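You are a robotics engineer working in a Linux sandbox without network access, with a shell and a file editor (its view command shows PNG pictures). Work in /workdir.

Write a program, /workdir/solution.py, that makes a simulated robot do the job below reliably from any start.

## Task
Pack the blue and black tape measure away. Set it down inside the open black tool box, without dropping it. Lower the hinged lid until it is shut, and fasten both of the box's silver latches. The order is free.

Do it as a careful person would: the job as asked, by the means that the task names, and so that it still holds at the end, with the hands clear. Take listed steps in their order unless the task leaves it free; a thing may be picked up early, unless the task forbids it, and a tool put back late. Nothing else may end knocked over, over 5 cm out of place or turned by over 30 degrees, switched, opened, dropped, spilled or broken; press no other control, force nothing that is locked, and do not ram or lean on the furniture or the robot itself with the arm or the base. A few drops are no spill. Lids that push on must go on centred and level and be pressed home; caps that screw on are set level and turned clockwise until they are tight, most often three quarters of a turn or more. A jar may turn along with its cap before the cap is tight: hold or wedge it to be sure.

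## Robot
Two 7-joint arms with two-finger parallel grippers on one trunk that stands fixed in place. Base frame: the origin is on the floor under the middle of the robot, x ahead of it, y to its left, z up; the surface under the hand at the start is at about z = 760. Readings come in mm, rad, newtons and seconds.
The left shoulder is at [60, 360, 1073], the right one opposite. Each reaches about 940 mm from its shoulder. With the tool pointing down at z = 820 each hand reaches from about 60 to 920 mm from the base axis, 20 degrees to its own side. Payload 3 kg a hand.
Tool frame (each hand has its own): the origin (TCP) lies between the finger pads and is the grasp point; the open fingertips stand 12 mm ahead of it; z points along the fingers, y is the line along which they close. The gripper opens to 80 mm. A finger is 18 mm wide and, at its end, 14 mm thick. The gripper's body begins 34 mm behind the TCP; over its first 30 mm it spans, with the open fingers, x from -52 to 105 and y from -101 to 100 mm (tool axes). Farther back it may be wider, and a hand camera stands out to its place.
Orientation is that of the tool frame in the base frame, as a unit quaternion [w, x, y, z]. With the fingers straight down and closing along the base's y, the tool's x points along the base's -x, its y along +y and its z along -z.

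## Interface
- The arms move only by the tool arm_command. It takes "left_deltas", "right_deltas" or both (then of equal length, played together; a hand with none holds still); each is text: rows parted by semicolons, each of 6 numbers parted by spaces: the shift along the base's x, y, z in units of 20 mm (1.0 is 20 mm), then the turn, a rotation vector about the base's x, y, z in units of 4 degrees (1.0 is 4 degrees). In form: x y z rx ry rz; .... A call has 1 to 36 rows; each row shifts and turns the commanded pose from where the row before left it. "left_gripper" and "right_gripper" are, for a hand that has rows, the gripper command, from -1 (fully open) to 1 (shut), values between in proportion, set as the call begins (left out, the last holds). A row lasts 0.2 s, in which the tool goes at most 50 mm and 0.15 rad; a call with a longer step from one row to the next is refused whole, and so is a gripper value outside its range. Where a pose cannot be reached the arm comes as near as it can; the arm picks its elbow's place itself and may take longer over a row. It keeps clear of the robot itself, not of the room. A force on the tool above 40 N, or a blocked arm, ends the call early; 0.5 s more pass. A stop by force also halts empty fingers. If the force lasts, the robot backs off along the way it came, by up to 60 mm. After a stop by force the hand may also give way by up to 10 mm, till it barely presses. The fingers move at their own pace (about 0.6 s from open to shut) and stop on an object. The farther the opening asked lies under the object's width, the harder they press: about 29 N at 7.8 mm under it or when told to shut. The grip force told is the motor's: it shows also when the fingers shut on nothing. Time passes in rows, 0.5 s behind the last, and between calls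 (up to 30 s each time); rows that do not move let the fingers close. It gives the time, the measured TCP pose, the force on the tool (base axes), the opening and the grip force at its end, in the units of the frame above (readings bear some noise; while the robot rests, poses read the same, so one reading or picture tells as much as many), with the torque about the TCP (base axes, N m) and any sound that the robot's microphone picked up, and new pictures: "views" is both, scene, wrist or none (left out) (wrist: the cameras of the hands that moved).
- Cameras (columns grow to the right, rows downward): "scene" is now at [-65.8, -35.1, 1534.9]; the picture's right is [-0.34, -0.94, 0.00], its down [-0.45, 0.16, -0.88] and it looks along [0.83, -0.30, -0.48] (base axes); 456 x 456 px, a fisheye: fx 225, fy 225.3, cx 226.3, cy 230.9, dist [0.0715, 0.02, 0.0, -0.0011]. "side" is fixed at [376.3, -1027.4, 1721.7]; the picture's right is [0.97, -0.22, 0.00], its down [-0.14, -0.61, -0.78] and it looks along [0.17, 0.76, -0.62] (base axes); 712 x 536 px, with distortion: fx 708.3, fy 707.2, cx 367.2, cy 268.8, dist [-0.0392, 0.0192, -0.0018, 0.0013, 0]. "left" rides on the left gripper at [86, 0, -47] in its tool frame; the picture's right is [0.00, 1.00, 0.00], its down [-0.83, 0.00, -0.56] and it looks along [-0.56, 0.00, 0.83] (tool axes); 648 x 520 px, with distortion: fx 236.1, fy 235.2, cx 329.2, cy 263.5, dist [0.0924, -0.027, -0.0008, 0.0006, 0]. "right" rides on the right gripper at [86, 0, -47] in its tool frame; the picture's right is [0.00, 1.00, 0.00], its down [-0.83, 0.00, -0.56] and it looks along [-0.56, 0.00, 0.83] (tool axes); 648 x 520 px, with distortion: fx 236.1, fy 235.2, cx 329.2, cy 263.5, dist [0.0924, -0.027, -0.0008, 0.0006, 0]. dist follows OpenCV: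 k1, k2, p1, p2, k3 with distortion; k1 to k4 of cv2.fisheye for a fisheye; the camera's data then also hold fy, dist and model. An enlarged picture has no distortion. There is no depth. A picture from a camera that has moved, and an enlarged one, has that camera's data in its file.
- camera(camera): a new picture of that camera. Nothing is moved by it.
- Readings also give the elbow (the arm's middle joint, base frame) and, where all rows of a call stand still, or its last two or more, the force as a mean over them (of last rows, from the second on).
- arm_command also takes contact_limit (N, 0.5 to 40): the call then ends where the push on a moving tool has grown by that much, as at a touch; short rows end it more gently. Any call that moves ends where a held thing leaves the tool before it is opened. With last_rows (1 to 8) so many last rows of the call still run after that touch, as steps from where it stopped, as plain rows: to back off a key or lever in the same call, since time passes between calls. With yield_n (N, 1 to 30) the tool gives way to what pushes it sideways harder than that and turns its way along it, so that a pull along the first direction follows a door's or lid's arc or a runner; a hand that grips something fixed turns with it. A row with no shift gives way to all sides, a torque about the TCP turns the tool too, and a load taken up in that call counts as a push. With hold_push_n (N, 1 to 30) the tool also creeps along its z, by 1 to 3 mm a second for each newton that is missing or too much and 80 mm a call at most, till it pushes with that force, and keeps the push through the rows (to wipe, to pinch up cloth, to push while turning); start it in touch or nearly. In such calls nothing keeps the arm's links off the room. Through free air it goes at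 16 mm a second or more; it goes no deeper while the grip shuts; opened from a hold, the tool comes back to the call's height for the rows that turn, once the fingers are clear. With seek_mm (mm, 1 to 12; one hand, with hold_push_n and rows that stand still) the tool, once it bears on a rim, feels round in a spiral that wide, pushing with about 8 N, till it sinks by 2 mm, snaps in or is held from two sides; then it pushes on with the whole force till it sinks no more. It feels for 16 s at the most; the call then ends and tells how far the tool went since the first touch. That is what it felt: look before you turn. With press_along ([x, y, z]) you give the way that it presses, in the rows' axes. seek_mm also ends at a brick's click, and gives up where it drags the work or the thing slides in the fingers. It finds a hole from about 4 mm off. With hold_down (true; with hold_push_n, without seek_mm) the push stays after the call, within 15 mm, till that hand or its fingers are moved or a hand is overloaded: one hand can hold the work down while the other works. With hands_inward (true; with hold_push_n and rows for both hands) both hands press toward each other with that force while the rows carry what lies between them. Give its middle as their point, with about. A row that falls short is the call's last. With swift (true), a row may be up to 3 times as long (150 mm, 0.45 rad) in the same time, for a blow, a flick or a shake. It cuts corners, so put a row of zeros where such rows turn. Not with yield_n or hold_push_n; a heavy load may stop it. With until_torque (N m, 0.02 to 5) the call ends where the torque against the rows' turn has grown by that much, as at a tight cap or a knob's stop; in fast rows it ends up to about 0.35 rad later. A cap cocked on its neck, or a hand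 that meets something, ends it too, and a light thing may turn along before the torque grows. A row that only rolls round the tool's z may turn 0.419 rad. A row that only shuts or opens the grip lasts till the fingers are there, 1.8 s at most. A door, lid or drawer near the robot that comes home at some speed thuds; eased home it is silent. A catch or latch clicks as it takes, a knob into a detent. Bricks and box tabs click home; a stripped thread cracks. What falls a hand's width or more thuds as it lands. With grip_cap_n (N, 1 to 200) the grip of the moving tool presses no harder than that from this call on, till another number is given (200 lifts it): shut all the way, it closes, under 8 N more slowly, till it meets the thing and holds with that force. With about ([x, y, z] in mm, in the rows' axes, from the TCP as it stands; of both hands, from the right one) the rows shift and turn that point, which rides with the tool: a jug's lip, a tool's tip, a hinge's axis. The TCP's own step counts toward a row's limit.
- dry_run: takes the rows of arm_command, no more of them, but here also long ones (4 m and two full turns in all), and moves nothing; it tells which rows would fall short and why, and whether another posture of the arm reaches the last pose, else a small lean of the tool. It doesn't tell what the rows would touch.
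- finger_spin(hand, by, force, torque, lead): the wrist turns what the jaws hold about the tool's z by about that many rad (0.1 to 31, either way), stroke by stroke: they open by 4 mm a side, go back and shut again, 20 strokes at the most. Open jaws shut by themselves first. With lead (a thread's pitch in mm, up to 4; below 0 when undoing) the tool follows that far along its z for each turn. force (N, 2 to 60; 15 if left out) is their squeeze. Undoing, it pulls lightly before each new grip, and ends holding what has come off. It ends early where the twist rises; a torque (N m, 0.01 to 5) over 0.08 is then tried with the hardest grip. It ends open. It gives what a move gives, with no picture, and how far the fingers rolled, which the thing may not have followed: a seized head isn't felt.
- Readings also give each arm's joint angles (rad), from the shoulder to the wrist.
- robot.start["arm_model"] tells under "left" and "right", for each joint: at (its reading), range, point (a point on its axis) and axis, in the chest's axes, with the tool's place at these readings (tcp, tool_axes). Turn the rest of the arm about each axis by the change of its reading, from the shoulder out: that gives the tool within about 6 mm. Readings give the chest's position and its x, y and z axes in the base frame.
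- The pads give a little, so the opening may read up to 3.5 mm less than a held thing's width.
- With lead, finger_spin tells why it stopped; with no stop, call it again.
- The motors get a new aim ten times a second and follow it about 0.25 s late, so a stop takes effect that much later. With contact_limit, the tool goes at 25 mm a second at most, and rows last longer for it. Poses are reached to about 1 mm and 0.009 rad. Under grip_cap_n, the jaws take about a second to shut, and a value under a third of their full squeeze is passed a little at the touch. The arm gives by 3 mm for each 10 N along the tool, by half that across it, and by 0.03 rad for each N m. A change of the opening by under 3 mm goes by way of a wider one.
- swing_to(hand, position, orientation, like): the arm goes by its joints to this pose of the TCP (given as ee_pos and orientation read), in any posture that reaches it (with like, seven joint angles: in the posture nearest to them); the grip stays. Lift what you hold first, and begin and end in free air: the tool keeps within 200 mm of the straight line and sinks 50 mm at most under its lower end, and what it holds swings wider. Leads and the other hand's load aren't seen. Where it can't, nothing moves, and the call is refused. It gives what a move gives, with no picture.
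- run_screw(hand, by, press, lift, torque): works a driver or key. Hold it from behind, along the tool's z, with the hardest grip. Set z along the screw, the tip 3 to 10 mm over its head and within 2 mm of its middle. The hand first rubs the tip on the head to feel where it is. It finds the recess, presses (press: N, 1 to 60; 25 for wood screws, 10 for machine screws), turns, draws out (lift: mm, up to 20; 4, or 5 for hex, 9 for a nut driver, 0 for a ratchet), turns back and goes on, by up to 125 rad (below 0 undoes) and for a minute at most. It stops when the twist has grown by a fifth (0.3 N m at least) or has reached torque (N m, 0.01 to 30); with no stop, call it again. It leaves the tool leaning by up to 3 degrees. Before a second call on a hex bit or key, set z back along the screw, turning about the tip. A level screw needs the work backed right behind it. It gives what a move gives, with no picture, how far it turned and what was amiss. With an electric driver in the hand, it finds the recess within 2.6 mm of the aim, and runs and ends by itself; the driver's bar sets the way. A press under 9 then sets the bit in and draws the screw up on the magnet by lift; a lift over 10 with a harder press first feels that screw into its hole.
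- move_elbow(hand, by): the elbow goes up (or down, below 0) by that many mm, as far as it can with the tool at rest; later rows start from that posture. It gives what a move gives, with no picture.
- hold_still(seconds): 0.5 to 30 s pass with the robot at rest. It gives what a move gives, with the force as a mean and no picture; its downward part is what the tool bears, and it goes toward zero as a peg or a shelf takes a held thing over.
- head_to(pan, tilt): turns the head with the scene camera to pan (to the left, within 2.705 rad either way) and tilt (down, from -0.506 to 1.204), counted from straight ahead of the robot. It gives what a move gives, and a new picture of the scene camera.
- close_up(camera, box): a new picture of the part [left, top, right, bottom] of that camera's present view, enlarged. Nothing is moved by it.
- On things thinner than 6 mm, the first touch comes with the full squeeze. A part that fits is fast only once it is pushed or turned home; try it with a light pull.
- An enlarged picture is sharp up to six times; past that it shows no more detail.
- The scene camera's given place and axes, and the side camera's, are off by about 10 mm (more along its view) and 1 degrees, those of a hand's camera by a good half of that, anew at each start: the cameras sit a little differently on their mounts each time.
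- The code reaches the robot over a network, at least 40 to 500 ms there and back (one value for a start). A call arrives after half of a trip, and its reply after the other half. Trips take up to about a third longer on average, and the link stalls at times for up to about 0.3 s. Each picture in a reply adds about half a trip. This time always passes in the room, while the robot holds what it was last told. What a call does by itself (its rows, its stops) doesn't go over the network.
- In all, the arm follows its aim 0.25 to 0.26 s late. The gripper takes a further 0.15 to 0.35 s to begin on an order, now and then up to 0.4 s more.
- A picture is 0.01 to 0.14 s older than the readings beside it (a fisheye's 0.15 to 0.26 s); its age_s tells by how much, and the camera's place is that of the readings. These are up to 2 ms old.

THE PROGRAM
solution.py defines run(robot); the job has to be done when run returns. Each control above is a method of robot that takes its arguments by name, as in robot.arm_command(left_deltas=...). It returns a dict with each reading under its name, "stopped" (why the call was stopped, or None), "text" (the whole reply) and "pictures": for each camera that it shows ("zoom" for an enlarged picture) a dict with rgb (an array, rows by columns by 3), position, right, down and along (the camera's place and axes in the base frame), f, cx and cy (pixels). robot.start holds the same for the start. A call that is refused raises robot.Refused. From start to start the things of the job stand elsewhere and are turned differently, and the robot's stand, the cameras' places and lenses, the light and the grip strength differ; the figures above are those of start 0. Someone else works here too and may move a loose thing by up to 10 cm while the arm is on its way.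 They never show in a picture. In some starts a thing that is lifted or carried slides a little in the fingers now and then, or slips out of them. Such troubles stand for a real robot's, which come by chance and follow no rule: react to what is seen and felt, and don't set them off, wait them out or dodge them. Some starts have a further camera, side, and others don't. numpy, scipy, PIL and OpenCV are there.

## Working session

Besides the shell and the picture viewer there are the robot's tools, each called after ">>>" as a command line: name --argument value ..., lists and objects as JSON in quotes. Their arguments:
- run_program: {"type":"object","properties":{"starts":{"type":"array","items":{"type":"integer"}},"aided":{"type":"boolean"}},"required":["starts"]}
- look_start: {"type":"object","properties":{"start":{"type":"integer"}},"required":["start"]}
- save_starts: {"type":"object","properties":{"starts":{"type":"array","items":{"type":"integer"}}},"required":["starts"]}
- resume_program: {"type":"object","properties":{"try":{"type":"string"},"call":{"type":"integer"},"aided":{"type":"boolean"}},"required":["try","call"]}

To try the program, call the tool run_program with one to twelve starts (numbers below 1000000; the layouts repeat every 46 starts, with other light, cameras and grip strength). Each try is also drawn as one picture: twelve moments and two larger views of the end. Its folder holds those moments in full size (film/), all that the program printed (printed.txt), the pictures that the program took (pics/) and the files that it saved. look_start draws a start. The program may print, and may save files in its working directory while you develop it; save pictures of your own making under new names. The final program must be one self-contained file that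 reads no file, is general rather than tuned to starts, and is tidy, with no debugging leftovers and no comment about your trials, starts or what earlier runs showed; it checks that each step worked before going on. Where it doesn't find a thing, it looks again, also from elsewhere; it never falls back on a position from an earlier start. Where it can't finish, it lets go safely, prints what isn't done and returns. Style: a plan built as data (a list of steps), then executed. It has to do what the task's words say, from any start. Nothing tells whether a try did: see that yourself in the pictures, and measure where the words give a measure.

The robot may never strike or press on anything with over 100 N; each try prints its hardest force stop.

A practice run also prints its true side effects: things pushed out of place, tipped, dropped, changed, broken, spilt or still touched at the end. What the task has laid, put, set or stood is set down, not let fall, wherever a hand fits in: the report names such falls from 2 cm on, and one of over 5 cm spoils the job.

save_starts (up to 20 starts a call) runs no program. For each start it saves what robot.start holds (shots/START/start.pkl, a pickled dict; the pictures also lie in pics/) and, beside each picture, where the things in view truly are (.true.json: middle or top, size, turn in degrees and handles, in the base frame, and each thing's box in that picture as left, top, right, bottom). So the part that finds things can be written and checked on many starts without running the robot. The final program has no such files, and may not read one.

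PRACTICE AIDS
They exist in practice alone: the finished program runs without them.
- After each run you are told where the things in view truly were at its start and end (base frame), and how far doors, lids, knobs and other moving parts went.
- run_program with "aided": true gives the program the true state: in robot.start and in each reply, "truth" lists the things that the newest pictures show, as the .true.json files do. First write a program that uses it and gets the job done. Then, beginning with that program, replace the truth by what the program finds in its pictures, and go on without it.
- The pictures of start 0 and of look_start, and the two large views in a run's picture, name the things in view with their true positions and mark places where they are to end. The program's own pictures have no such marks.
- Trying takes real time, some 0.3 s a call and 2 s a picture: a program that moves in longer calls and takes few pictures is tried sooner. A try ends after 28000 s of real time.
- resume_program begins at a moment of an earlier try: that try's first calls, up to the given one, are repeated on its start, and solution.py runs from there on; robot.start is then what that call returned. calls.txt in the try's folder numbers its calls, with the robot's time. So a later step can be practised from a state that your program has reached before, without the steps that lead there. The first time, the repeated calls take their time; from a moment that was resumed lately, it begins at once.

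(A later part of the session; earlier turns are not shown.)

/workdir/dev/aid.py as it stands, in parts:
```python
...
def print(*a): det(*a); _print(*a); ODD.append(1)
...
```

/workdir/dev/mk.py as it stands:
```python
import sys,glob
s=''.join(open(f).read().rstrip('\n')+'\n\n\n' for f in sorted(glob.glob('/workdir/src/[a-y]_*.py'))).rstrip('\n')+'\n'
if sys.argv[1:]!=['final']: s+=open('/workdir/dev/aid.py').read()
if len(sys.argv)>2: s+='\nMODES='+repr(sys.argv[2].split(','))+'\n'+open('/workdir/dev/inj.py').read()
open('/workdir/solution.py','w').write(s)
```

```bash
cd /workdir && cat dev/aid.py dev/inj.py dev/rep.py
```

```text
# ======== DEV: logging (and truth for comparison where the run is aided)
import pickle,time as _t,inspect as _I
np.set_printoptions(precision=1,suppress=True,linewidth=170)
T={}; LOG=[]; JOB=[]; DET=[]; _print=print
def det(*a): DET.append(' '.join(map(str,a)))
ODD=[]
def print(*a): det(*a); _print(*a); ODD.append(1)
def _note(r):
    for x in r.get('truth') or []: T[x['name']]=x
def tbox(): b=T['tool box']; return Box(b['centre'][0],b['centre'][1],b['yaw']-90,T['tool box lid']['now'])
def ttape():
    b=T['tape measure']; return Tape(b['centre'][0],b['centre'][1],b['yaw'],int(b['tilt']>45),b['foot_top_z'][0])
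def tstate():
    if 'tool box' not in T: return ''
    b=tbox(); t=T.get('tape measure',{})
    return f"box {b.x:.0f},{b.y:.0f},{b.facing:.0f} lid {b.lid} L{T['left tool box latch']['now']} R{T['right tool box latch']['now']} tape {t.get('centre')} {t.get('yaw')}/{t.get('tilt')}"
_ask=Arms.ask; NC=[0]
def ask(self,c,**k):
    NC[0]+=1
    try: r=_ask(self,c,**k)
    except Refusal as e: det('   REFUSED',str(e)[:200]); raise
    _note(r)
    if c=='arm_command' or r.get('stopped') or r.get('heard'):
        h='left' if 'left_deltas' in k or k.get('hand')=='left' else 'right'
        det(f"   #{NC[0]} {r['time_s']:.0f} {c[:3]} {h[0]} {np.array(r[h+'_ee_pos'])} F{np.array(r[h+'_wrist_force'])} op {r[h+'_opening']} cl={k.get('contact_limit','')} {(r['stopped'] or '')[:120]} {r.get('heard') or ''}")
        if r.get('heard') and 'click' not in str(r['heard']): print('HEARD',r['time_s'],r['heard'])
    return r
Arms.ask=ask
_vinit=View.__init__
def vinit(self,picture,mount=np.zeros(6)): _vinit(self,picture,mount); self.picture=picture; self.mount=mount
View.__init__=vinit
_corr=View.correct
def corr(self,m): _corr(self,m); self.mount=m
View.correct=corr
def _log(kind,views,res,*a):
    LOG.append(dict(kind=kind,who=_I.stack()[2].function,res=res and tuple(res),views=[(v.picture,v.mount) for v in views],args=[tuple(x) if isinstance(x,(Box,Tape)) else (x.edge,tuple(x.box),x.tape and tuple(x.tape)) if isinstance(x,Room) else x for x in a],truth=dict(T)))
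_fm,_fb,_ft,_fe,_ls=find_mount,find_box,find_tape,find_edge,latch_stands_off
def find_mount(v): m=_fm(v); det(' mount',m); return m
def find_edge(v,b): m=_fe(v,b); det(' edge',m); return m
def latch_stands_off(v,b,e): m=_ls(v,b,e); det(' latch off',e,m); return m
def find_box(views,guess=None):
    b=_fb(views,guess); _log('box',views,b,guess); e=''
    if b and 'tool box' in T:
        t=tbox(); e=np.array([b.x-t.x,b.y-t.y,wrap(b.facing-t.facing),b.lid-t.lid])
        if b.apart(t)>8: print('BOXERR',LOG[-1]['who'],len(LOG)-1,e)
    if not b: print('NOBOX',LOG[-1]['who'],len(LOG)-1)
    det(' see box',len(LOG)-1,LOG[-1]['who'],b and np.array(b),'err',e,tstate()); return b
def find_tape(views,room,guess=None):
    b=_ft(views,room,guess); _log('tape',views,b,room,guess); e=''
    if b and 'tape measure' in T:
        t=ttape(); e=np.array([b.x-t.x,b.y-t.y,wrap(b.yaw-t.yaw),abs(b.flat)-t.flat])
        if np.abs(e[:2 if t.flat else 3]).max()>5: print('TAPEERR',LOG[-1]['who'],len(LOG)-1,e)
    if not b: print('NOTAPE',LOG[-1]['who'],len(LOG)-1)
    det(' see tape',len(LOG)-1,b and np.array(b),'err',e,tstate()); return b
SEQ=[]
for _n in ('pick_up_tape','pack_tape','lower_lid','fasten_latches','put_box_back','survey','slide_box','inspect','begin','set_tape_back','clear_hands'):
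    def _w(f,n):
        def g(self,*a,**k):
            if n!='begin': SEQ.append(n[:4])
            det('*',n,f'#{NC[0]}',self.arms.reading['time_s'],*[(c.hand,round(c.score),str(np.array(c.note[1]) if n=='slide_box' else '')+str(c.note[0] if isinstance(c.note,tuple) and isinstance(c.note[1],Box) else np.array(c.note))) for c in a if isinstance(c,Choice)]); return f(self,*a,**k)
        return g
    setattr(Job,_n,_w(getattr(Job,_n),_n))
PLAN=[s._replace(act=getattr(Job,s.act.__name__)) for s in PLAN]
_run=run
def run(robot):
    _note(robot.start); t=_t.process_time()
    try: _run(robot)
    finally:
        print('cpu',round(_t.process_time()-t),' '.join(SEQ)); len(ODD)>1 and pickle.dump(LOG,open('log.pkl','wb')); open('detail.txt','w').write('\n'.join(DET)+'\n')
# ======== DEV: faults injected to exercise the recovery
RNG=[None]; DONE=set()
def once(k):
    if k in MODES and k not in DONE: DONE.add(k); return True
def offs():
    a,r=RNG[0].uniform(0,360),RNG[0].uniform(40,100); return r*cos(a),r*sin(a)
def fake_tape(job):
    for _ in range(200):
        dx,dy=offs(); t=job.room.tape; t=t._replace(x=t.x+dx,y=t.y+dy,yaw=t.yaw+RNG[0].uniform(-40,40))
        if job.room.box.distance(t.centre)>70 and job.room.edge+50<t.x<job.room.edge+250 and plan_packing(job.room._replace(tape=t)): break
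    print('INJ tape',round(dx),round(dy)); job.room=job.room._replace(tape=t)
def fake_box(job,tag):
    for _ in range(200):
        dx,dy=offs(); b=job.room.box; d=np.array([dx,dy,RNG[0].uniform(-10,10),0]); b=Box(*(np.array(b)+d))
        if stands_well(job.room._replace(box=b)) and job.room.edge+90<b.x<job.room.edge+180: break
    print('INJ box',tag,d); job.room=job.room._replace(box=b); job.home=Box(*(np.array(job.home)+d))
def before(name,f):
    g=getattr(Job,name)
    def h(self,*a): f(self); return g(self,*a)
    h.__name__=name; setattr(Job,name,h); return h
ACT={'pick the tape measure up':before('pick_up_tape',lambda j:(once('tape') and fake_tape(j),once('box0') and fake_box(j,0))),
     'set the tape measure down in the box':before('pack_tape',lambda j:(once('box1') and fake_box(j,1),once('tumble') and tumble(j),once('drophigh') and drop(j.arms,j.held.hand))),
     'lower the lid':before('lower_lid',lambda j:once('box2') and fake_box(j,2)),
     'fasten both latches':before('fasten_latches',lambda j:once('box3') and fake_box(j,3))}
PLAN=[s._replace(act=ACT.get(s.name,s.act)) for s in PLAN]
before('set_tape_down',lambda j:once('dropbox') and drop(j.arms,j.held.hand))
def tumble(j):
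    h=j.held.hand; p,R=j.arms.aim[h]; ax=np.cross(R[:,1],Z)
    for s in (1,-1):
        R2=turn(ax,s*42)@R
        if j.room.box.distance(p-200*R2[:,2])>j.room.box.distance(p-200*(turn(ax,-s*42)@R)[:,2]): j.arms.move(h,[(p-40*Z,R2)])
    drop(j.arms,h)
def drop(arms,hand):
    print('INJ drop',arms.pose(hand)[0]); arms.grip(hand,80); arms.grip(hand,0); raise Failed('injected slip')
_mv=Arms.move
def mv(self,hand,poses,**k):
    if k.get('step')==15 and _I.stack()[1].function=='pick_up_tape' and once('droplow'):
        _mv(self,hand,[(self.aim[hand][0]+RNG[0].uniform(30,70)*Z,self.aim[hand][1])]); drop(self,hand)
    return _mv(self,hand,poses,**k)
Arms.move=mv
_run2=run
def run(robot):
    RNG[0]=np.random.default_rng(int(abs(sum(robot.start['left_ee_pos']))*10)); _run2(robot)
import sys,glob,re,numpy as np
for d in sorted(sum((glob.glob('/workdir/runs/'+a+'*') for a in sys.argv[1:]),[])):
    try: L=open(d+'/detail.txt').read().split('\n')
    except: continue
    E={}
    for l in L:
        m=re.search(r'see (box|tape) \d+ (\w*).*err \[([^\]]*)\]',l)
        if m: E.setdefault(m[2] or 'tape',[]).append(np.abs(np.array(m[3].split(),float)))
    print(d.split('/')[-1],' '.join(f"{k[:4]} {np.max(v,0).round(1).tolist()}".replace(', ',',') for k,v in E.items()),'refused',sum('REFUSED' in l for l in L))
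    for l in L:
        if 'stopped' in l and 'as much as was asked' not in l or l.startswith(('Could','Not')): print('    ',l[:220])
```

```bash
cd /workdir && python3 dev/mk.py dev && python3 -c "
for s in [135,136,137,140,46024,92005,230017,460039,777777,123456,900013,555555]: print(s,s%46,end='; ')"
```

```text
135 43; 136 44; 137 45; 140 2; 46024 24; 92005 5; 230017 17; 460039 39; 777777 9; 123456 38; 900013 23; 555555 13; 
```

>>> run_program --starts '[135,136,137,140,46024,92005,230017,460039,777777,123456,900013,555555]'

```text
start 135: the program ran to its end; ended at 317 s after 156 calls; force stops 0; side effects: none; picture: runs/034_start135/film.png
truly, at the start (base frame, mm): tape measure middle [783.0, -263.0, 793.0], turned 152.0 degrees; tool box middle [718.0, 35.0, 821.0], turned -81.0 degrees; tool box lid middle [890.0, 63.0, 978.0], turned to 105.0 degrees (shut 0.0, open 105.0); left tool box latch middle [567.0, 124.0, 855.0], turned to 90.0 degrees (shut 0.0, open 90.0); right tool box latch middle [603.0, -97.0, 855.0], turned to 90.0 degrees (shut 0.0, open 90.0)
truly, at the end (base frame, mm): tape measure middle [736.0, -49.0, 797.0], turned 144.0 degrees; tool box middle [721.0, 37.0, 821.0], turned -81.0 degrees; tool box lid middle [718.0, 36.0, 926.0], turned to -0.0 degrees (shut 0.0, open 105.0); left tool box latch middle [587.0, 129.0, 884.0], turned to 0.0 degrees (shut 0.0, open 90.0); right tool box latch middle [622.0, -92.0, 884.0], turned to 0.0 degrees (shut 0.0, open 90.0)
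truly, parts that move: tool box lid turns from 0 (shut) to 105 (open) degrees: 105 at the start, -0 to 105 on the way, -0 at the end; left tool box latch turns from 0 (shut) to 90 (open) degrees: 90 at the start, 0 to 90 on the way, 0 at the end; right tool box latch turns from 0 (shut) to 90 (open) degrees: 90 at the start, 0 to 90 on the way, 0 at the end; degreaser bottle trigger turns from 0 (shut) to 20 (open) degrees: -0 at the start, -0 to -0 on the way, -0 at the end; parts scale tare button slides from 0 (shut) to 2 (open) mm: -0 at the start, -0 to -0 on the way, -0 at the end; bend key slides from 0 (shut) to 5 (open) mm: -0 at the start, -0 to -0 on the way, -0 at the end; gauge slider slides from 0 (shut) to 98 (open) mm: 0 at the start, 0 to 0 on the way, 0 at the end
cpu 72 surv pick pack lowe insp fast insp clea

start 136: the program ran to its end; ended at 482 s after 215 calls; force stops 0; side effects: none; picture: runs/034_start136/film.png
truly, at the start (base frame, mm): tape measure middle [738.0, -496.0, 793.0], turned 174.0 degrees; tool box middle [682.0, -136.0, 821.0], turned 76.0 degrees; tool box lid middle [513.0, -93.0, 978.0], turned to 105.0 degrees (shut 0.0, open 105.0); left tool box latch middle [785.0, -278.0, 855.0], turned to 90.0 degrees (shut 0.0, open 90.0); right tool box latch middle [840.0, -61.0, 855.0], turned to 90.0 degrees (shut 0.0, open 90.0)
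truly, at the end (base frame, mm): tape measure middle [633.0, -153.0, 797.0], turned -45.0 degrees; tool box middle [682.0, -136.0, 821.0], turned 75.0 degrees; tool box lid middle [684.0, -136.0, 926.0], turned to -0.0 degrees (shut 0.0, open 105.0); left tool box latch middle [768.0, -274.0, 884.0], turned to 0.0 degrees (shut 0.0, open 90.0); right tool box latch middle [825.0, -57.0, 884.0], turned to 0.0 degrees (shut 0.0, open 90.0)
truly, parts that move: tool box lid turns from 0 (shut) to 105 (open) degrees: 105 at the start, -0 to 105 on the way, -0 at the end; left tool box latch turns from 0 (shut) to 90 (open) degrees: 90 at the start, 0 to 90 on the way, 0 at the end; right tool box latch turns from 0 (shut) to 90 (open) degrees: 90 at the start, 0 to 90 on the way, 0 at the end; degreaser bottle trigger turns from 0 (shut) to 20 (open) degrees: -0 at the start, -0 to -0 on the way, -0 at the end; belt run key slides from 0 (shut) to 5 (open) mm: -0 at the start, -0 to -0 on the way, -0 at the end; bend key slides from 0 (shut) to 5 (open) mm: -0 at the start, -0 to -0 on the way, -0 at the end; belt stop key slides from 0 (shut) to 5 (open) mm: -0 at the start, -0 to -0 on the way, -0 at the end; counter reset key slides from 0 (shut) to 5 (open) mm: -0 at the start, -0 to -0 on the way, -0 at the end
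cpu 97 surv pick pack lowe insp fast slid insp fast insp put_ slid insp clea

start 137: the program ran to its end; ended at 346 s after 161 calls; force stops 0; side effects: none; picture: runs/034_start137/film.png
truly, at the start (base frame, mm): tape measure middle [819.0, -395.0, 793.0], turned -107.0 degrees; tool box middle [705.0, -37.0, 821.0], turned -95.0 degrees; tool box lid middle [879.0, -52.0, 978.0], turned to 105.0 degrees (shut 0.0, open 105.0); left tool box latch middle [580.0, 86.0, 855.0], turned to 90.0 degrees (shut 0.0, open 90.0); right tool box latch middle [561.0, -137.0, 855.0], turned to 90.0 degrees (shut 0.0, open 90.0)
truly, at the end (base frame, mm): tape measure middle [703.0, -103.0, 797.0], turned -50.0 degrees; tool box middle [708.0, -38.0, 821.0], turned -95.0 degrees; tool box lid middle [705.0, -37.0, 926.0], turned to -0.0 degrees (shut 0.0, open 105.0); left tool box latch middle [599.0, 84.0, 884.0], turned to 0.0 degrees (shut 0.0, open 90.0); right tool box latch middle [580.0, -139.0, 884.0], turned to 0.0 degrees (shut 0.0, open 90.0)
truly, parts that move: tool box lid turns from 0 (shut) to 105 (open) degrees: 105 at the start, -0 to 105 on the way, -0 at the end; left tool box latch turns from 0 (shut) to 90 (open) degrees: 90 at the start, 0 to 90 on the way, 0 at the end; right tool box latch turns from 0 (shut) to 90 (open) degrees: 90 at the start, 0 to 90 on the way, 0 at the end; degreaser bottle trigger turns from 0 (shut) to 20 (open) degrees: -0 at the start, -0 to -0 on the way, -0 at the end; bend key slides from 0 (shut) to 5 (open) mm: -0 at the start, -0 to -0 on the way, -0 at the end; belt run key slides from 0 (shut) to 5 (open) mm: -0 at the start, -0 to -0 on the way, -0 at the end; parts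 scale tare button slides from 0 (shut) to 2 (open) mm: -0 at the start, -0 to -0 on the way, -0 at the end; control switch turns from -45 (shut) to 45 (open) degrees: 45 at the start, 45 to 45 on the way, 45 at the end
cpu 78 surv pick pack lowe insp fast insp clea

start 140: the program ran to its end; ended at 594 s after 255 calls; force stops 0; side effects: none; picture: runs/034_start140/film.png
truly, at the start (base frame, mm): tape measure middle [720.0, -38.0, 793.0], turned -14.0 degrees; tool box middle [778.0, 229.0, 821.0], turned -98.0 degrees; tool box lid middle [951.0, 205.0, 978.0], turned to 105.0 degrees (shut 0.0, open 105.0); left tool box latch middle [660.0, 358.0, 855.0], turned to 90.0 degrees (shut 0.0, open 90.0); right tool box latch middle [629.0, 136.0, 855.0], turned to 90.0 degrees (shut 0.0, open 90.0)
truly, at the end (base frame, mm): tape measure middle [815.0, 291.0, 797.0], turned -38.0 degrees; tool box middle [777.0, 231.0, 821.0], turned -97.0 degrees; tool box lid middle [775.0, 231.0, 926.0], turned to -0.0 degrees (shut 0.0, open 105.0); left tool box latch middle [675.0, 357.0, 884.0], turned to 0.0 degrees (shut 0.0, open 90.0); right tool box latch middle [646.0, 135.0, 884.0], turned to 0.0 degrees (shut 0.0, open 90.0)
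truly, parts that move: tool box lid turns from 0 (shut) to 105 (open) degrees: 105 at the start, -0 to 105 on the way, -0 at the end; left tool box latch turns from 0 (shut) to 90 (open) degrees: 90 at the start, 0 to 90 on the way, 0 at the end; right tool box latch turns from 0 (shut) to 90 (open) degrees: 90 at the start, 0 to 90 on the way, 0 at the end; degreaser bottle trigger turns from 0 (shut) to 20 (open) degrees: -0 at the start, -0 to -0 on the way, -0 at the end; bend key slides from 0 (shut) to 5 (open) mm: -0 at the start, -0 to -0 on the way, -0 at the end; parts scale tare button slides from 0 (shut) to 2 (open) mm: -0 at the start, -0 to -0 on the way, -0 at the end; belt run key slides from 0 (shut) to 5 (open) mm: -0 at the start, -0 to -0 on the way, -0 at the end; gauge slider slides from 0 (shut) to 98 (open) mm: 0 at the start, 0 to 0 on the way, 0 at the end
cpu 182 surv pick slid insp pick pack lowe slid insp lowe insp fast insp put_ slid insp clea

start 46024: the program ran to its end; ended at 363 s after 173 calls; force stops 0; side effects: none; picture: runs/034_start46024/film.png
truly, at the start (base frame, mm): tape measure middle [778.0, -145.0, 793.0], turned -101.0 degrees; tool box middle [768.0, 151.0, 821.0], turned -78.0 degrees; tool box lid middle [938.0, 189.0, 978.0], turned to 105.0 degrees (shut 0.0, open 105.0); left tool box latch middle [612.0, 231.0, 855.0], turned to 90.0 degrees (shut 0.0, open 90.0); right tool box latch middle [661.0, 12.0, 855.0], turned to 90.0 degrees (shut 0.0, open 90.0)
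truly, at the end (base frame, mm): tape measure middle [817.0, 95.0, 797.0], turned -138.0 degrees; tool box middle [771.0, 151.0, 821.0], turned -78.0 degrees; tool box lid middle [769.0, 150.0, 926.0], turned to -0.0 degrees (shut 0.0, open 105.0); left tool box latch middle [632.0, 235.0, 884.0], turned to 0.0 degrees (shut 0.0, open 90.0); right tool box latch middle [680.0, 16.0, 884.0], turned to 0.0 degrees (shut 0.0, open 90.0)
truly, parts that move: tool box lid turns from 0 (shut) to 105 (open) degrees: 105 at the start, -0 to 105 on the way, -0 at the end; left tool box latch turns from 0 (shut) to 90 (open) degrees: 90 at the start, 0 to 90 on the way, 0 at the end; right tool box latch turns from 0 (shut) to 90 (open) degrees: 90 at the start, -0 to 90 on the way, 0 at the end; degreaser bottle trigger turns from 0 (shut) to 20 (open) degrees: -0 at the start, -0 to -0 on the way, -0 at the end; parts scale tare button slides from 0 (shut) to 2 (open) mm: -0 at the start, -0 to -0 on the way, -0 at the end; gauge slider slides from 0 (shut) to 98 (open) mm: 0 at the start, 0 to 0 on the way, 0 at the end; bend key slides from 0 (shut) to 5 (open) mm: -0 at the start, -0 to -0 on the way, -0 at the end; control switch turns from -45 (shut) to 45 (open) degrees: 45 at the start, 45 to 45 on the way, 45 at the end
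cpu 73 surv pick pack lowe insp fast insp clea

start 92005: the program ran to its end; ended at 353 s after 165 calls; force stops 0; side effects: none; picture: runs/034_start92005/film.png
truly, at the start (base frame, mm): tape measure middle [862.0, -316.0, 793.0], turned 55.0 degrees; tool box middle [714.0, 65.0, 821.0], turned -92.0 degrees; tool box lid middle [889.0, 60.0, 978.0], turned to 105.0 degrees (shut 0.0, open 105.0); left tool box latch middle [582.0, 180.0, 855.0], turned to 90.0 degrees (shut 0.0, open 90.0); right tool box latch middle [576.0, -43.0, 855.0], turned to 90.0 degrees (shut 0.0, open 90.0)
truly, at the end (base frame, mm): tape measure middle [685.0, -1.0, 797.0], turned 150.0 degrees; tool box middle [717.0, 65.0, 821.0], turned -91.0 degrees; tool box lid middle [715.0, 65.0, 926.0], turned to -0.0 degrees (shut 0.0, open 105.0); left tool box latch middle [601.0, 179.0, 884.0], turned to 0.0 degrees (shut 0.0, open 90.0); right tool box latch middle [598.0, -45.0, 884.0], turned to 0.0 degrees (shut 0.0, open 90.0)
truly, parts that move: tool box lid turns from 0 (shut) to 105 (open) degrees: 105 at the start, -0 to 105 on the way, -0 at the end; left tool box latch turns from 0 (shut) to 90 (open) degrees: 90 at the start, 0 to 90 on the way, 0 at the end; right tool box latch turns from 0 (shut) to 90 (open) degrees: 90 at the start, 0 to 90 on the way, 0 at the end; degreaser bottle trigger turns from 0 (shut) to 20 (open) degrees: -0 at the start, -0 to -0 on the way, -0 at the end; parts scale tare button slides from 0 (shut) to 2 (open) mm: -0 at the start, -0 to -0 on the way, -0 at the end; bend key slides from 0 (shut) to 5 (open) mm: -0 at the start, -0 to -0 on the way, -0 at the end; belt run key slides from 0 (shut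) to 5 (open) mm: -0 at the start, -0 to -0 on the way, -0 at the end; control switch turns from -45 (shut) to 45 (open) degrees: 45 at the start, 45 to 45 on the way, 45 at the end
cpu 75 surv pick pack lowe insp fast insp clea

start 230017: the program ran to its end; ended at 395 s after 191 calls; force stops 0; side effects: none; picture: runs/034_start230017/film.png
truly, at the start (base frame, mm): tape measure middle [860.0, -278.0, 793.0], turned 143.0 degrees; tool box middle [740.0, 19.0, 821.0], turned -91.0 degrees; tool box lid middle [915.0, 15.0, 978.0], turned to 105.0 degrees (shut 0.0, open 105.0); left tool box latch middle [608.0, 134.0, 855.0], turned to 90.0 degrees (shut 0.0, open 90.0); right tool box latch middle [602.0, -90.0, 855.0], turned to 90.0 degrees (shut 0.0, open 90.0)
truly, at the end (base frame, mm): tape measure middle [692.0, -50.0, 797.0], turned -125.0 degrees; tool box middle [728.0, 13.0, 821.0], turned -95.0 degrees; tool box lid middle [725.0, 13.0, 926.0], turned to -0.0 degrees (shut 0.0, open 105.0); left tool box latch middle [620.0, 134.0, 884.0], turned to 0.0 degrees (shut 0.0, open 90.0); right tool box latch middle [600.0, -89.0, 884.0], turned to 0.0 degrees (shut 0.0, open 90.0)
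truly, parts that move: tool box lid turns from 0 (shut) to 105 (open) degrees: 105 at the start, -0 to 105 on the way, -0 at the end; left tool box latch turns from 0 (shut) to 90 (open) degrees: 90 at the start, 0 to 90 on the way, 0 at the end; right tool box latch turns from 0 (shut) to 90 (open) degrees: 90 at the start, 0 to 90 on the way, 0 at the end; degreaser bottle trigger turns from 0 (shut) to 20 (open) degrees: -0 at the start, -0 to -0 on the way, -0 at the end; parts scale tare button slides from 0 (shut) to 2 (open) mm: -0 at the start, -0 to -0 on the way, -0 at the end; bend key slides from 0 (shut) to 5 (open) mm: -0 at the start, -0 to -0 on the way, -0 at the end; belt run key slides from 0 (shut) to 5 (open) mm: -0 at the start, -0 to -0 on the way, -0 at the end; control switch turns from -45 (shut) to 45 (open) degrees: 45 at the start, 45 to 45 on the way, 45 at the end
cpu 92 surv pick pack lowe slid insp lowe insp fast insp clea

start 460039: the program ran to its end; ended at 515 s after 212 calls; force stops 0; side effects: none; picture: runs/034_start460039/film.png
truly, at the start (base frame, mm): tape measure middle [852.0, -258.0, 793.0], turned -175.0 degrees; tool box middle [726.0, -3.0, 821.0], turned -103.0 degrees; tool box lid middle [896.0, -43.0, 978.0], turned to 105.0 degrees (shut 0.0, open 105.0); left tool box latch middle [620.0, 137.0, 855.0], turned to 90.0 degrees (shut 0.0, open 90.0); right tool box latch middle [569.0, -82.0, 855.0], turned to 90.0 degrees (shut 0.0, open 90.0)
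truly, at the end (base frame, mm): tape measure middle [676.0, -23.0, 797.0], turned -44.0 degrees; tool box middle [724.0, -5.0, 821.0], turned -104.0 degrees; tool box lid middle [722.0, -4.0, 926.0], turned to -0.0 degrees (shut 0.0, open 105.0); left tool box latch middle [636.0, 132.0, 884.0], turned to 0.0 degrees (shut 0.0, open 90.0); right tool box latch middle [583.0, -86.0, 884.0], turned to 0.0 degrees (shut 0.0, open 90.0)
truly, parts that move: tool box lid turns from 0 (shut) to 105 (open) degrees: 105 at the start, -0 to 105 on the way, -0 at the end; left tool box latch turns from 0 (shut) to 90 (open) degrees: 90 at the start, 0 to 90 on the way, 0 at the end; right tool box latch turns from 0 (shut) to 90 (open) degrees: 90 at the start, 0 to 90 on the way, 0 at the end; degreaser bottle trigger turns from 0 (shut) to 20 (open) degrees: -0 at the start, -0 to -0 on the way, -0 at the end; bend key slides from 0 (shut) to 5 (open) mm: -0 at the start, -0 to -0 on the way, -0 at the end; belt run key slides from 0 (shut) to 5 (open) mm: -0 at the start, -0 to -0 on the way, -0 at the end; parts scale tare button slides from 0 (shut) to 2 (open) mm: -0 at the start, -0 to -0 on the way, -0 at the end; belt stop key slides from 0 (shut) to 5 (open) mm: -0 at the start, -0 to -0 on the way, -0 at the end
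cpu 123 surv pick slid insp pick pack lowe insp fast insp put_ slid insp clea

start 777777: the program ran to its end; ended at 400 s after 169 calls; force stops 0; side effects: none; picture: runs/034_start777777/film.png
truly, at the start (base frame, mm): tape measure middle [666.0, -458.0, 793.0], turned 16.0 degrees; tool box middle [750.0, 50.0, 821.0], turned -90.0 degrees; tool box lid middle [925.0, 50.0, 978.0], turned to 105.0 degrees (shut 0.0, open 105.0); left tool box latch middle [615.0, 162.0, 855.0], turned to 90.0 degrees (shut 0.0, open 90.0); right tool box latch middle [615.0, -62.0, 855.0], turned to 90.0 degrees (shut 0.0, open 90.0)
truly, at the end (base frame, mm): tape measure middle [766.0, -56.0, 797.0], turned 53.0 degrees; tool box middle [753.0, 26.0, 821.0], turned -82.0 degrees; tool box lid middle [751.0, 26.0, 926.0], turned to -0.0 degrees (shut 0.0, open 105.0); left tool box latch middle [621.0, 121.0, 884.0], turned to 0.0 degrees (shut 0.0, open 90.0); right tool box latch middle [651.0, -101.0, 884.0], turned to 0.0 degrees (shut 0.0, open 90.0)
truly, parts that move: tool box lid turns from 0 (shut) to 105 (open) degrees: 105 at the start, -0 to 105 on the way, -0 at the end; left tool box latch turns from 0 (shut) to 90 (open) degrees: 90 at the start, 0 to 90 on the way, 0 at the end; right tool box latch turns from 0 (shut) to 90 (open) degrees: 90 at the start, 0 to 90 on the way, 0 at the end; degreaser bottle trigger turns from 0 (shut) to 20 (open) degrees: -0 at the start, -0 to -0 on the way, -0 at the end; parts scale tare button slides from 0 (shut) to 2 (open) mm: -0 at the start, -0 to -0 on the way, -0 at the end; bend key slides from 0 (shut) to 5 (open) mm: -0 at the start, -0 to -0 on the way, -0 at the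 end; belt run key slides from 0 (shut) to 5 (open) mm: -0 at the start, -0 to -0 on the way, -0 at the end; control switch turns from -45 (shut) to 45 (open) degrees: 45 at the start, 45 to 45 on the way, 45 at the end
cpu 99 surv pick pack lowe slid insp lowe insp fast insp clea

start 123456: the program ran to its end; ended at 450 s after 214 calls; force stops 0; side effects: none; picture: runs/034_start123456/film.png
truly, at the start (base frame, mm): tape measure middle [741.0, -437.0, 793.0], turned 41.0 degrees; tool box middle [726.0, -45.0, 821.0], turned 80.0 degrees; tool box lid middle [554.0, -15.0, 978.0], turned to 105.0 degrees (shut 0.0, open 105.0); left tool box latch middle [840.0, -178.0, 855.0], turned to 90.0 degrees (shut 0.0, open 90.0); right tool box latch middle [878.0, 42.0, 855.0], turned to 90.0 degrees (shut 0.0, open 90.0)
truly, at the end (base frame, mm): tape measure middle [684.0, -101.0, 797.0], turned 125.0 degrees; tool box middle [726.0, -44.0, 821.0], turned 80.0 degrees; tool box lid middle [728.0, -44.0, 926.0], turned to -0.0 degrees (shut 0.0, open 105.0); left tool box latch middle [822.0, -175.0, 884.0], turned to 0.0 degrees (shut 0.0, open 90.0); right tool box latch middle [862.0, 45.0, 884.0], turned to 0.0 degrees (shut 0.0, open 90.0)
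truly, parts that move: tool box lid turns from 0 (shut) to 105 (open) degrees: 105 at the start, -0 to 105 on the way, -0 at the end; left tool box latch turns from 0 (shut) to 90 (open) degrees: 90 at the start, 0 to 90 on the way, 0 at the end; right tool box latch turns from 0 (shut) to 90 (open) degrees: 90 at the start, 0 to 90 on the way, 0 at the end; degreaser bottle trigger turns from 0 (shut) to 20 (open) degrees: -0 at the start, -0 to -0 on the way, -0 at the end; parts scale tare button slides from 0 (shut) to 2 (open) mm: -0 at the start, -0 to -0 on the way, -0 at the end; bend key slides from 0 (shut) to 5 (open) mm: -0 at the start, -0 to -0 on the way, -0 at the end; belt run key slides from 0 (shut) to 5 (open) mm: -0 at the start, -0 to -0 on the way, -0 at the end; control switch turns from -45 (shut) to 45 (open) degrees: 45 at the start, 45 to 45 on the way, 45 at the end
cpu 91 surv pick pack lowe insp fast slid insp fast insp put_ slid insp clea

start 900013: the program ran to its end; ended at 593 s after 249 calls; force stops 0; side effects: none; picture: runs/034_start900013/film.png
truly, at the start (base frame, mm): tape measure middle [720.0, -348.0, 793.0], turned -124.0 degrees; tool box middle [711.0, 110.0, 821.0], turned 89.0 degrees; tool box lid middle [536.0, 114.0, 978.0], turned to 105.0 degrees (shut 0.0, open 105.0); left tool box latch middle [844.0, -5.0, 855.0], turned to 90.0 degrees (shut 0.0, open 90.0); right tool box latch middle [848.0, 219.0, 855.0], turned to 90.0 degrees (shut 0.0, open 90.0)
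truly, at the end (base frame, mm): tape measure middle [665.0, 84.0, 797.0], turned -32.0 degrees; tool box middle [709.0, 111.0, 821.0], turned 88.0 degrees; tool box lid middle [712.0, 111.0, 926.0], turned to -0.0 degrees (shut 0.0, open 105.0); left tool box latch middle [824.0, -5.0, 884.0], turned to 0.0 degrees (shut 0.0, open 90.0); right tool box latch middle [831.0, 219.0, 884.0], turned to 0.0 degrees (shut 0.0, open 90.0)
truly, parts that move: tool box lid turns from 0 (shut) to 105 (open) degrees: 105 at the start, -0 to 105 on the way, -0 at the end; left tool box latch turns from 0 (shut) to 90 (open) degrees: 90 at the start, 0 to 90 on the way, 0 at the end; right tool box latch turns from 0 (shut) to 90 (open) degrees: 90 at the start, 0 to 90 on the way, 0 at the end; degreaser bottle trigger turns from 0 (shut) to 20 (open) degrees: -0 at the start, -0 to -0 on the way, -0 at the end; parts scale tare button slides from 0 (shut) to 2 (open) mm: -0 at the start, -0 to -0 on the way, -0 at the end; gauge slider slides from 0 (shut) to 98 (open) mm: 0 at the start, 0 to 0 on the way, 0 at the end; bend key slides from 0 (shut) to 5 (open) mm: -0 at the start, -0 to -0 on the way, -0 at the end; control switch turns from -45 (shut) to 45 (open) degrees: 45 at the start, 45 to 45 on the way, 45 at the end
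cpu 155 surv pick slid insp pick pack lowe insp fast slid insp fast insp put_ slid insp clea

start 555555: the program ran to its end; ended at 321 s after 155 calls; force stops 0; side effects: none; picture: runs/034_start555555/film.png
truly, at the start (base frame, mm): tape measure middle [612.0, -266.0, 793.0], turned -140.0 degrees; tool box middle [684.0, 64.0, 821.0], turned -72.0 degrees; tool box lid middle [850.0, 117.0, 978.0], turned to 105.0 degrees (shut 0.0, open 105.0); left tool box latch middle [521.0, 129.0, 855.0], turned to 90.0 degrees (shut 0.0, open 90.0); right tool box latch middle [590.0, -84.0, 855.0], turned to 90.0 degrees (shut 0.0, open 90.0)
truly, at the end (base frame, mm): tape measure middle [708.0, 4.0, 797.0], turned -117.0 degrees; tool box middle [689.0, 67.0, 821.0], turned -73.0 degrees; tool box lid middle [687.0, 66.0, 926.0], turned to -0.0 degrees (shut 0.0, open 105.0); left tool box latch middle [543.0, 138.0, 884.0], turned to 0.0 degrees (shut 0.0, open 90.0); right tool box latch middle [610.0, -76.0, 884.0], turned to 0.0 degrees (shut 0.0, open 90.0)
truly, parts that move: tool box lid turns from 0 (shut) to 105 (open) degrees: 105 at the start, -0 to 105 on the way, -0 at the end; left tool box latch turns from 0 (shut) to 90 (open) degrees: 90 at the start, 0 to 90 on the way, 0 at the end; right tool box latch turns from 0 (shut) to 90 (open) degrees: 90 at the start, 0 to 90 on the way, 0 at the end; degreaser bottle trigger turns from 0 (shut) to 20 (open) degrees: -0 at the start, -0 to -0 on the way, -0 at the end; parts scale tare button slides from 0 (shut) to 2 (open) mm: -0 at the start, -0 to -0 on the way, -0 at the end; bend key slides from 0 (shut) to 5 (open) mm: -0 at the start, -0 to -0 on the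 way, -0 at the end; gauge slider slides from 0 (shut) to 98 (open) mm: 0 at the start, 0 to 0 on the way, 0 at the end
cpu 76 surv pick pack lowe insp fast insp clea
```

```bash
cd /workdir && python3 dev/rep.py 034 && sed -n '/pick_up_tape/,/lower_lid/p' runs/034_start46024/detail.txt | cut -c1-200; grep -h "HEARD\|thud" runs/034*/detail.txt | head
```

```text
034_start123456  refused 0
034_start135  refused 0
034_start136  refused 0
034_start137  refused 0
034_start140  refused 0
034_start230017  refused 0
034_start460039  refused 0
034_start46024  refused 0
034_start555555  refused 0
034_start777777  refused 0
034_start900013  refused 0
034_start92005  refused 0
* pick_up_tape #55 92.5
* begin #55 92.5 ('right', 154, '[ 0 30  1]')
 see tape 2 [ 776.2 -147.7  260.     0.   760. ] err  
   #60 128 arm r [ 775.4 -152.4  800.5] F[-0.6 -0.6  0.2] op 80.0 cl=6  
   #61 130 arm r [ 775.9 -152.5  799.4] F[-0.6 -0.2  0.5] op 31.7 cl=  
   #62 133 arm r [ 776.2 -151.8  959.6] F[ 0.1  0.3 -2.7] op 31.7 cl=  
* pack_tape #62 132.7
* begin #62 132.7 ('right', 73, '[810.8  93.  402.4   0.  767. ]')
 see box 3 box_was_moved [766.9 150.3 192.4 106.5] err  
   #75 155 arm r [806.5  91.3 852.4] F[-0.3  0.  -2.5] op 31.7 cl=6  
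   #76 161 arm r [807.7  90.3 803.6] F[-0.2  0.6 -2.5] op 31.7 cl=3 stopped in row 28 (right hand): the force on the tool changed by as much as was asked; the commanded pose now lies on th 
   #77 163 arm r [807.7  90.3 802.5] F[-0.7 -0.5 -0.3] op 56.2 cl=  
   #78 166 arm r [808.2  90.3 962.1] F[ 0.1 -0.2 -0.6] op 56.2 cl=  
 see tape 4 [810.9  93.1 222.5   0.  767. ] err  
* lower_lid #80 166.9
```

View /workdir/runs/034_start900013/film.png

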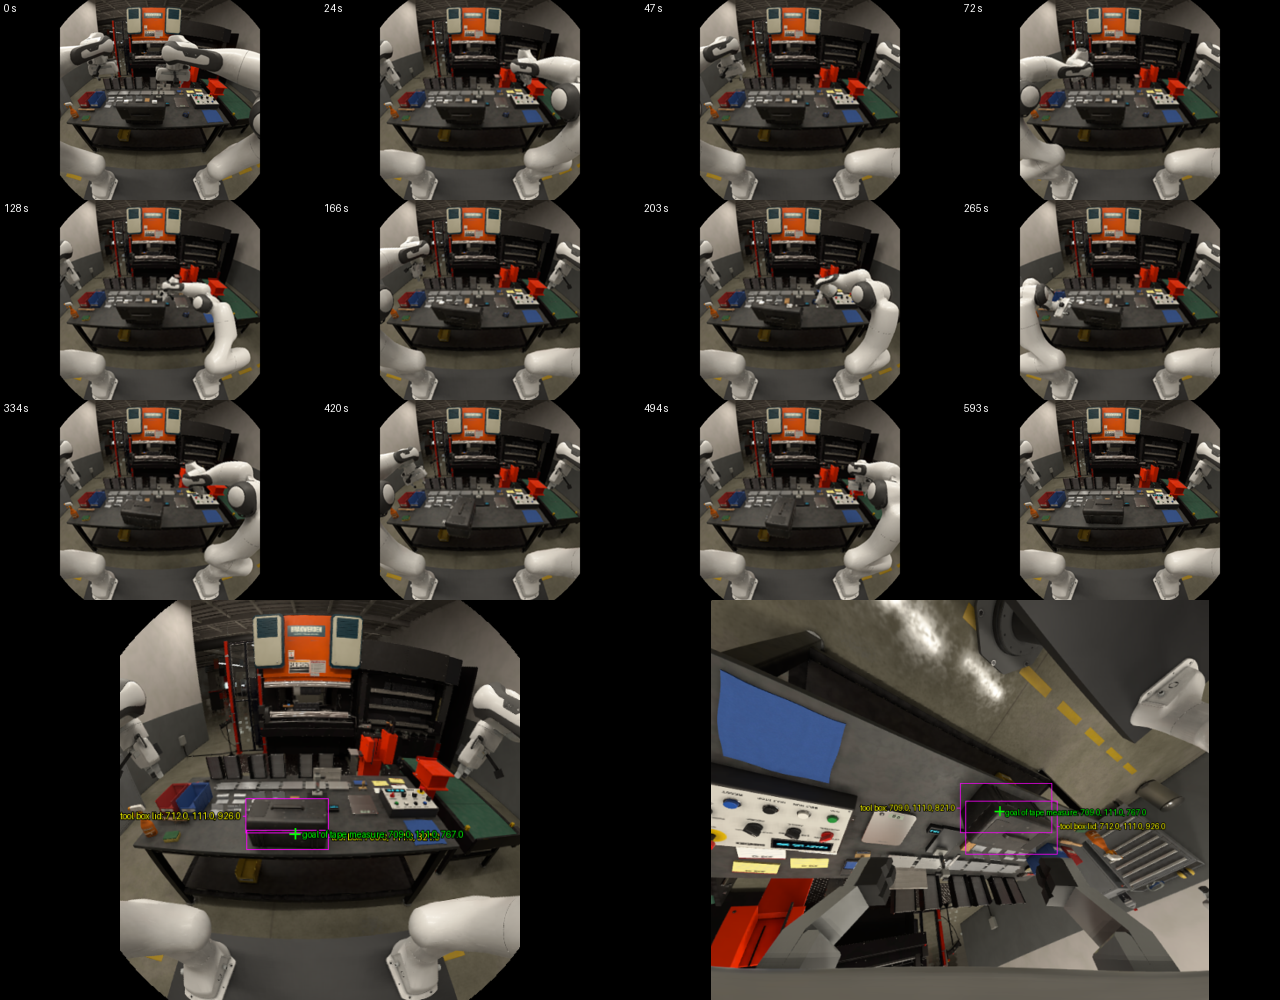

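```bash
cd /workdir && python3 dev/mk.py final && cp solution.py dev/out/final_ok1.py && python3 dev/mk.py dev box0,box2,droplow && tail -3 solution.py
```

```text
_run2=run
def run(robot):
    RNG[0]=np.random.default_rng(int(abs(sum(robot.start['left_ee_pos']))*10)); _run2(robot)
```

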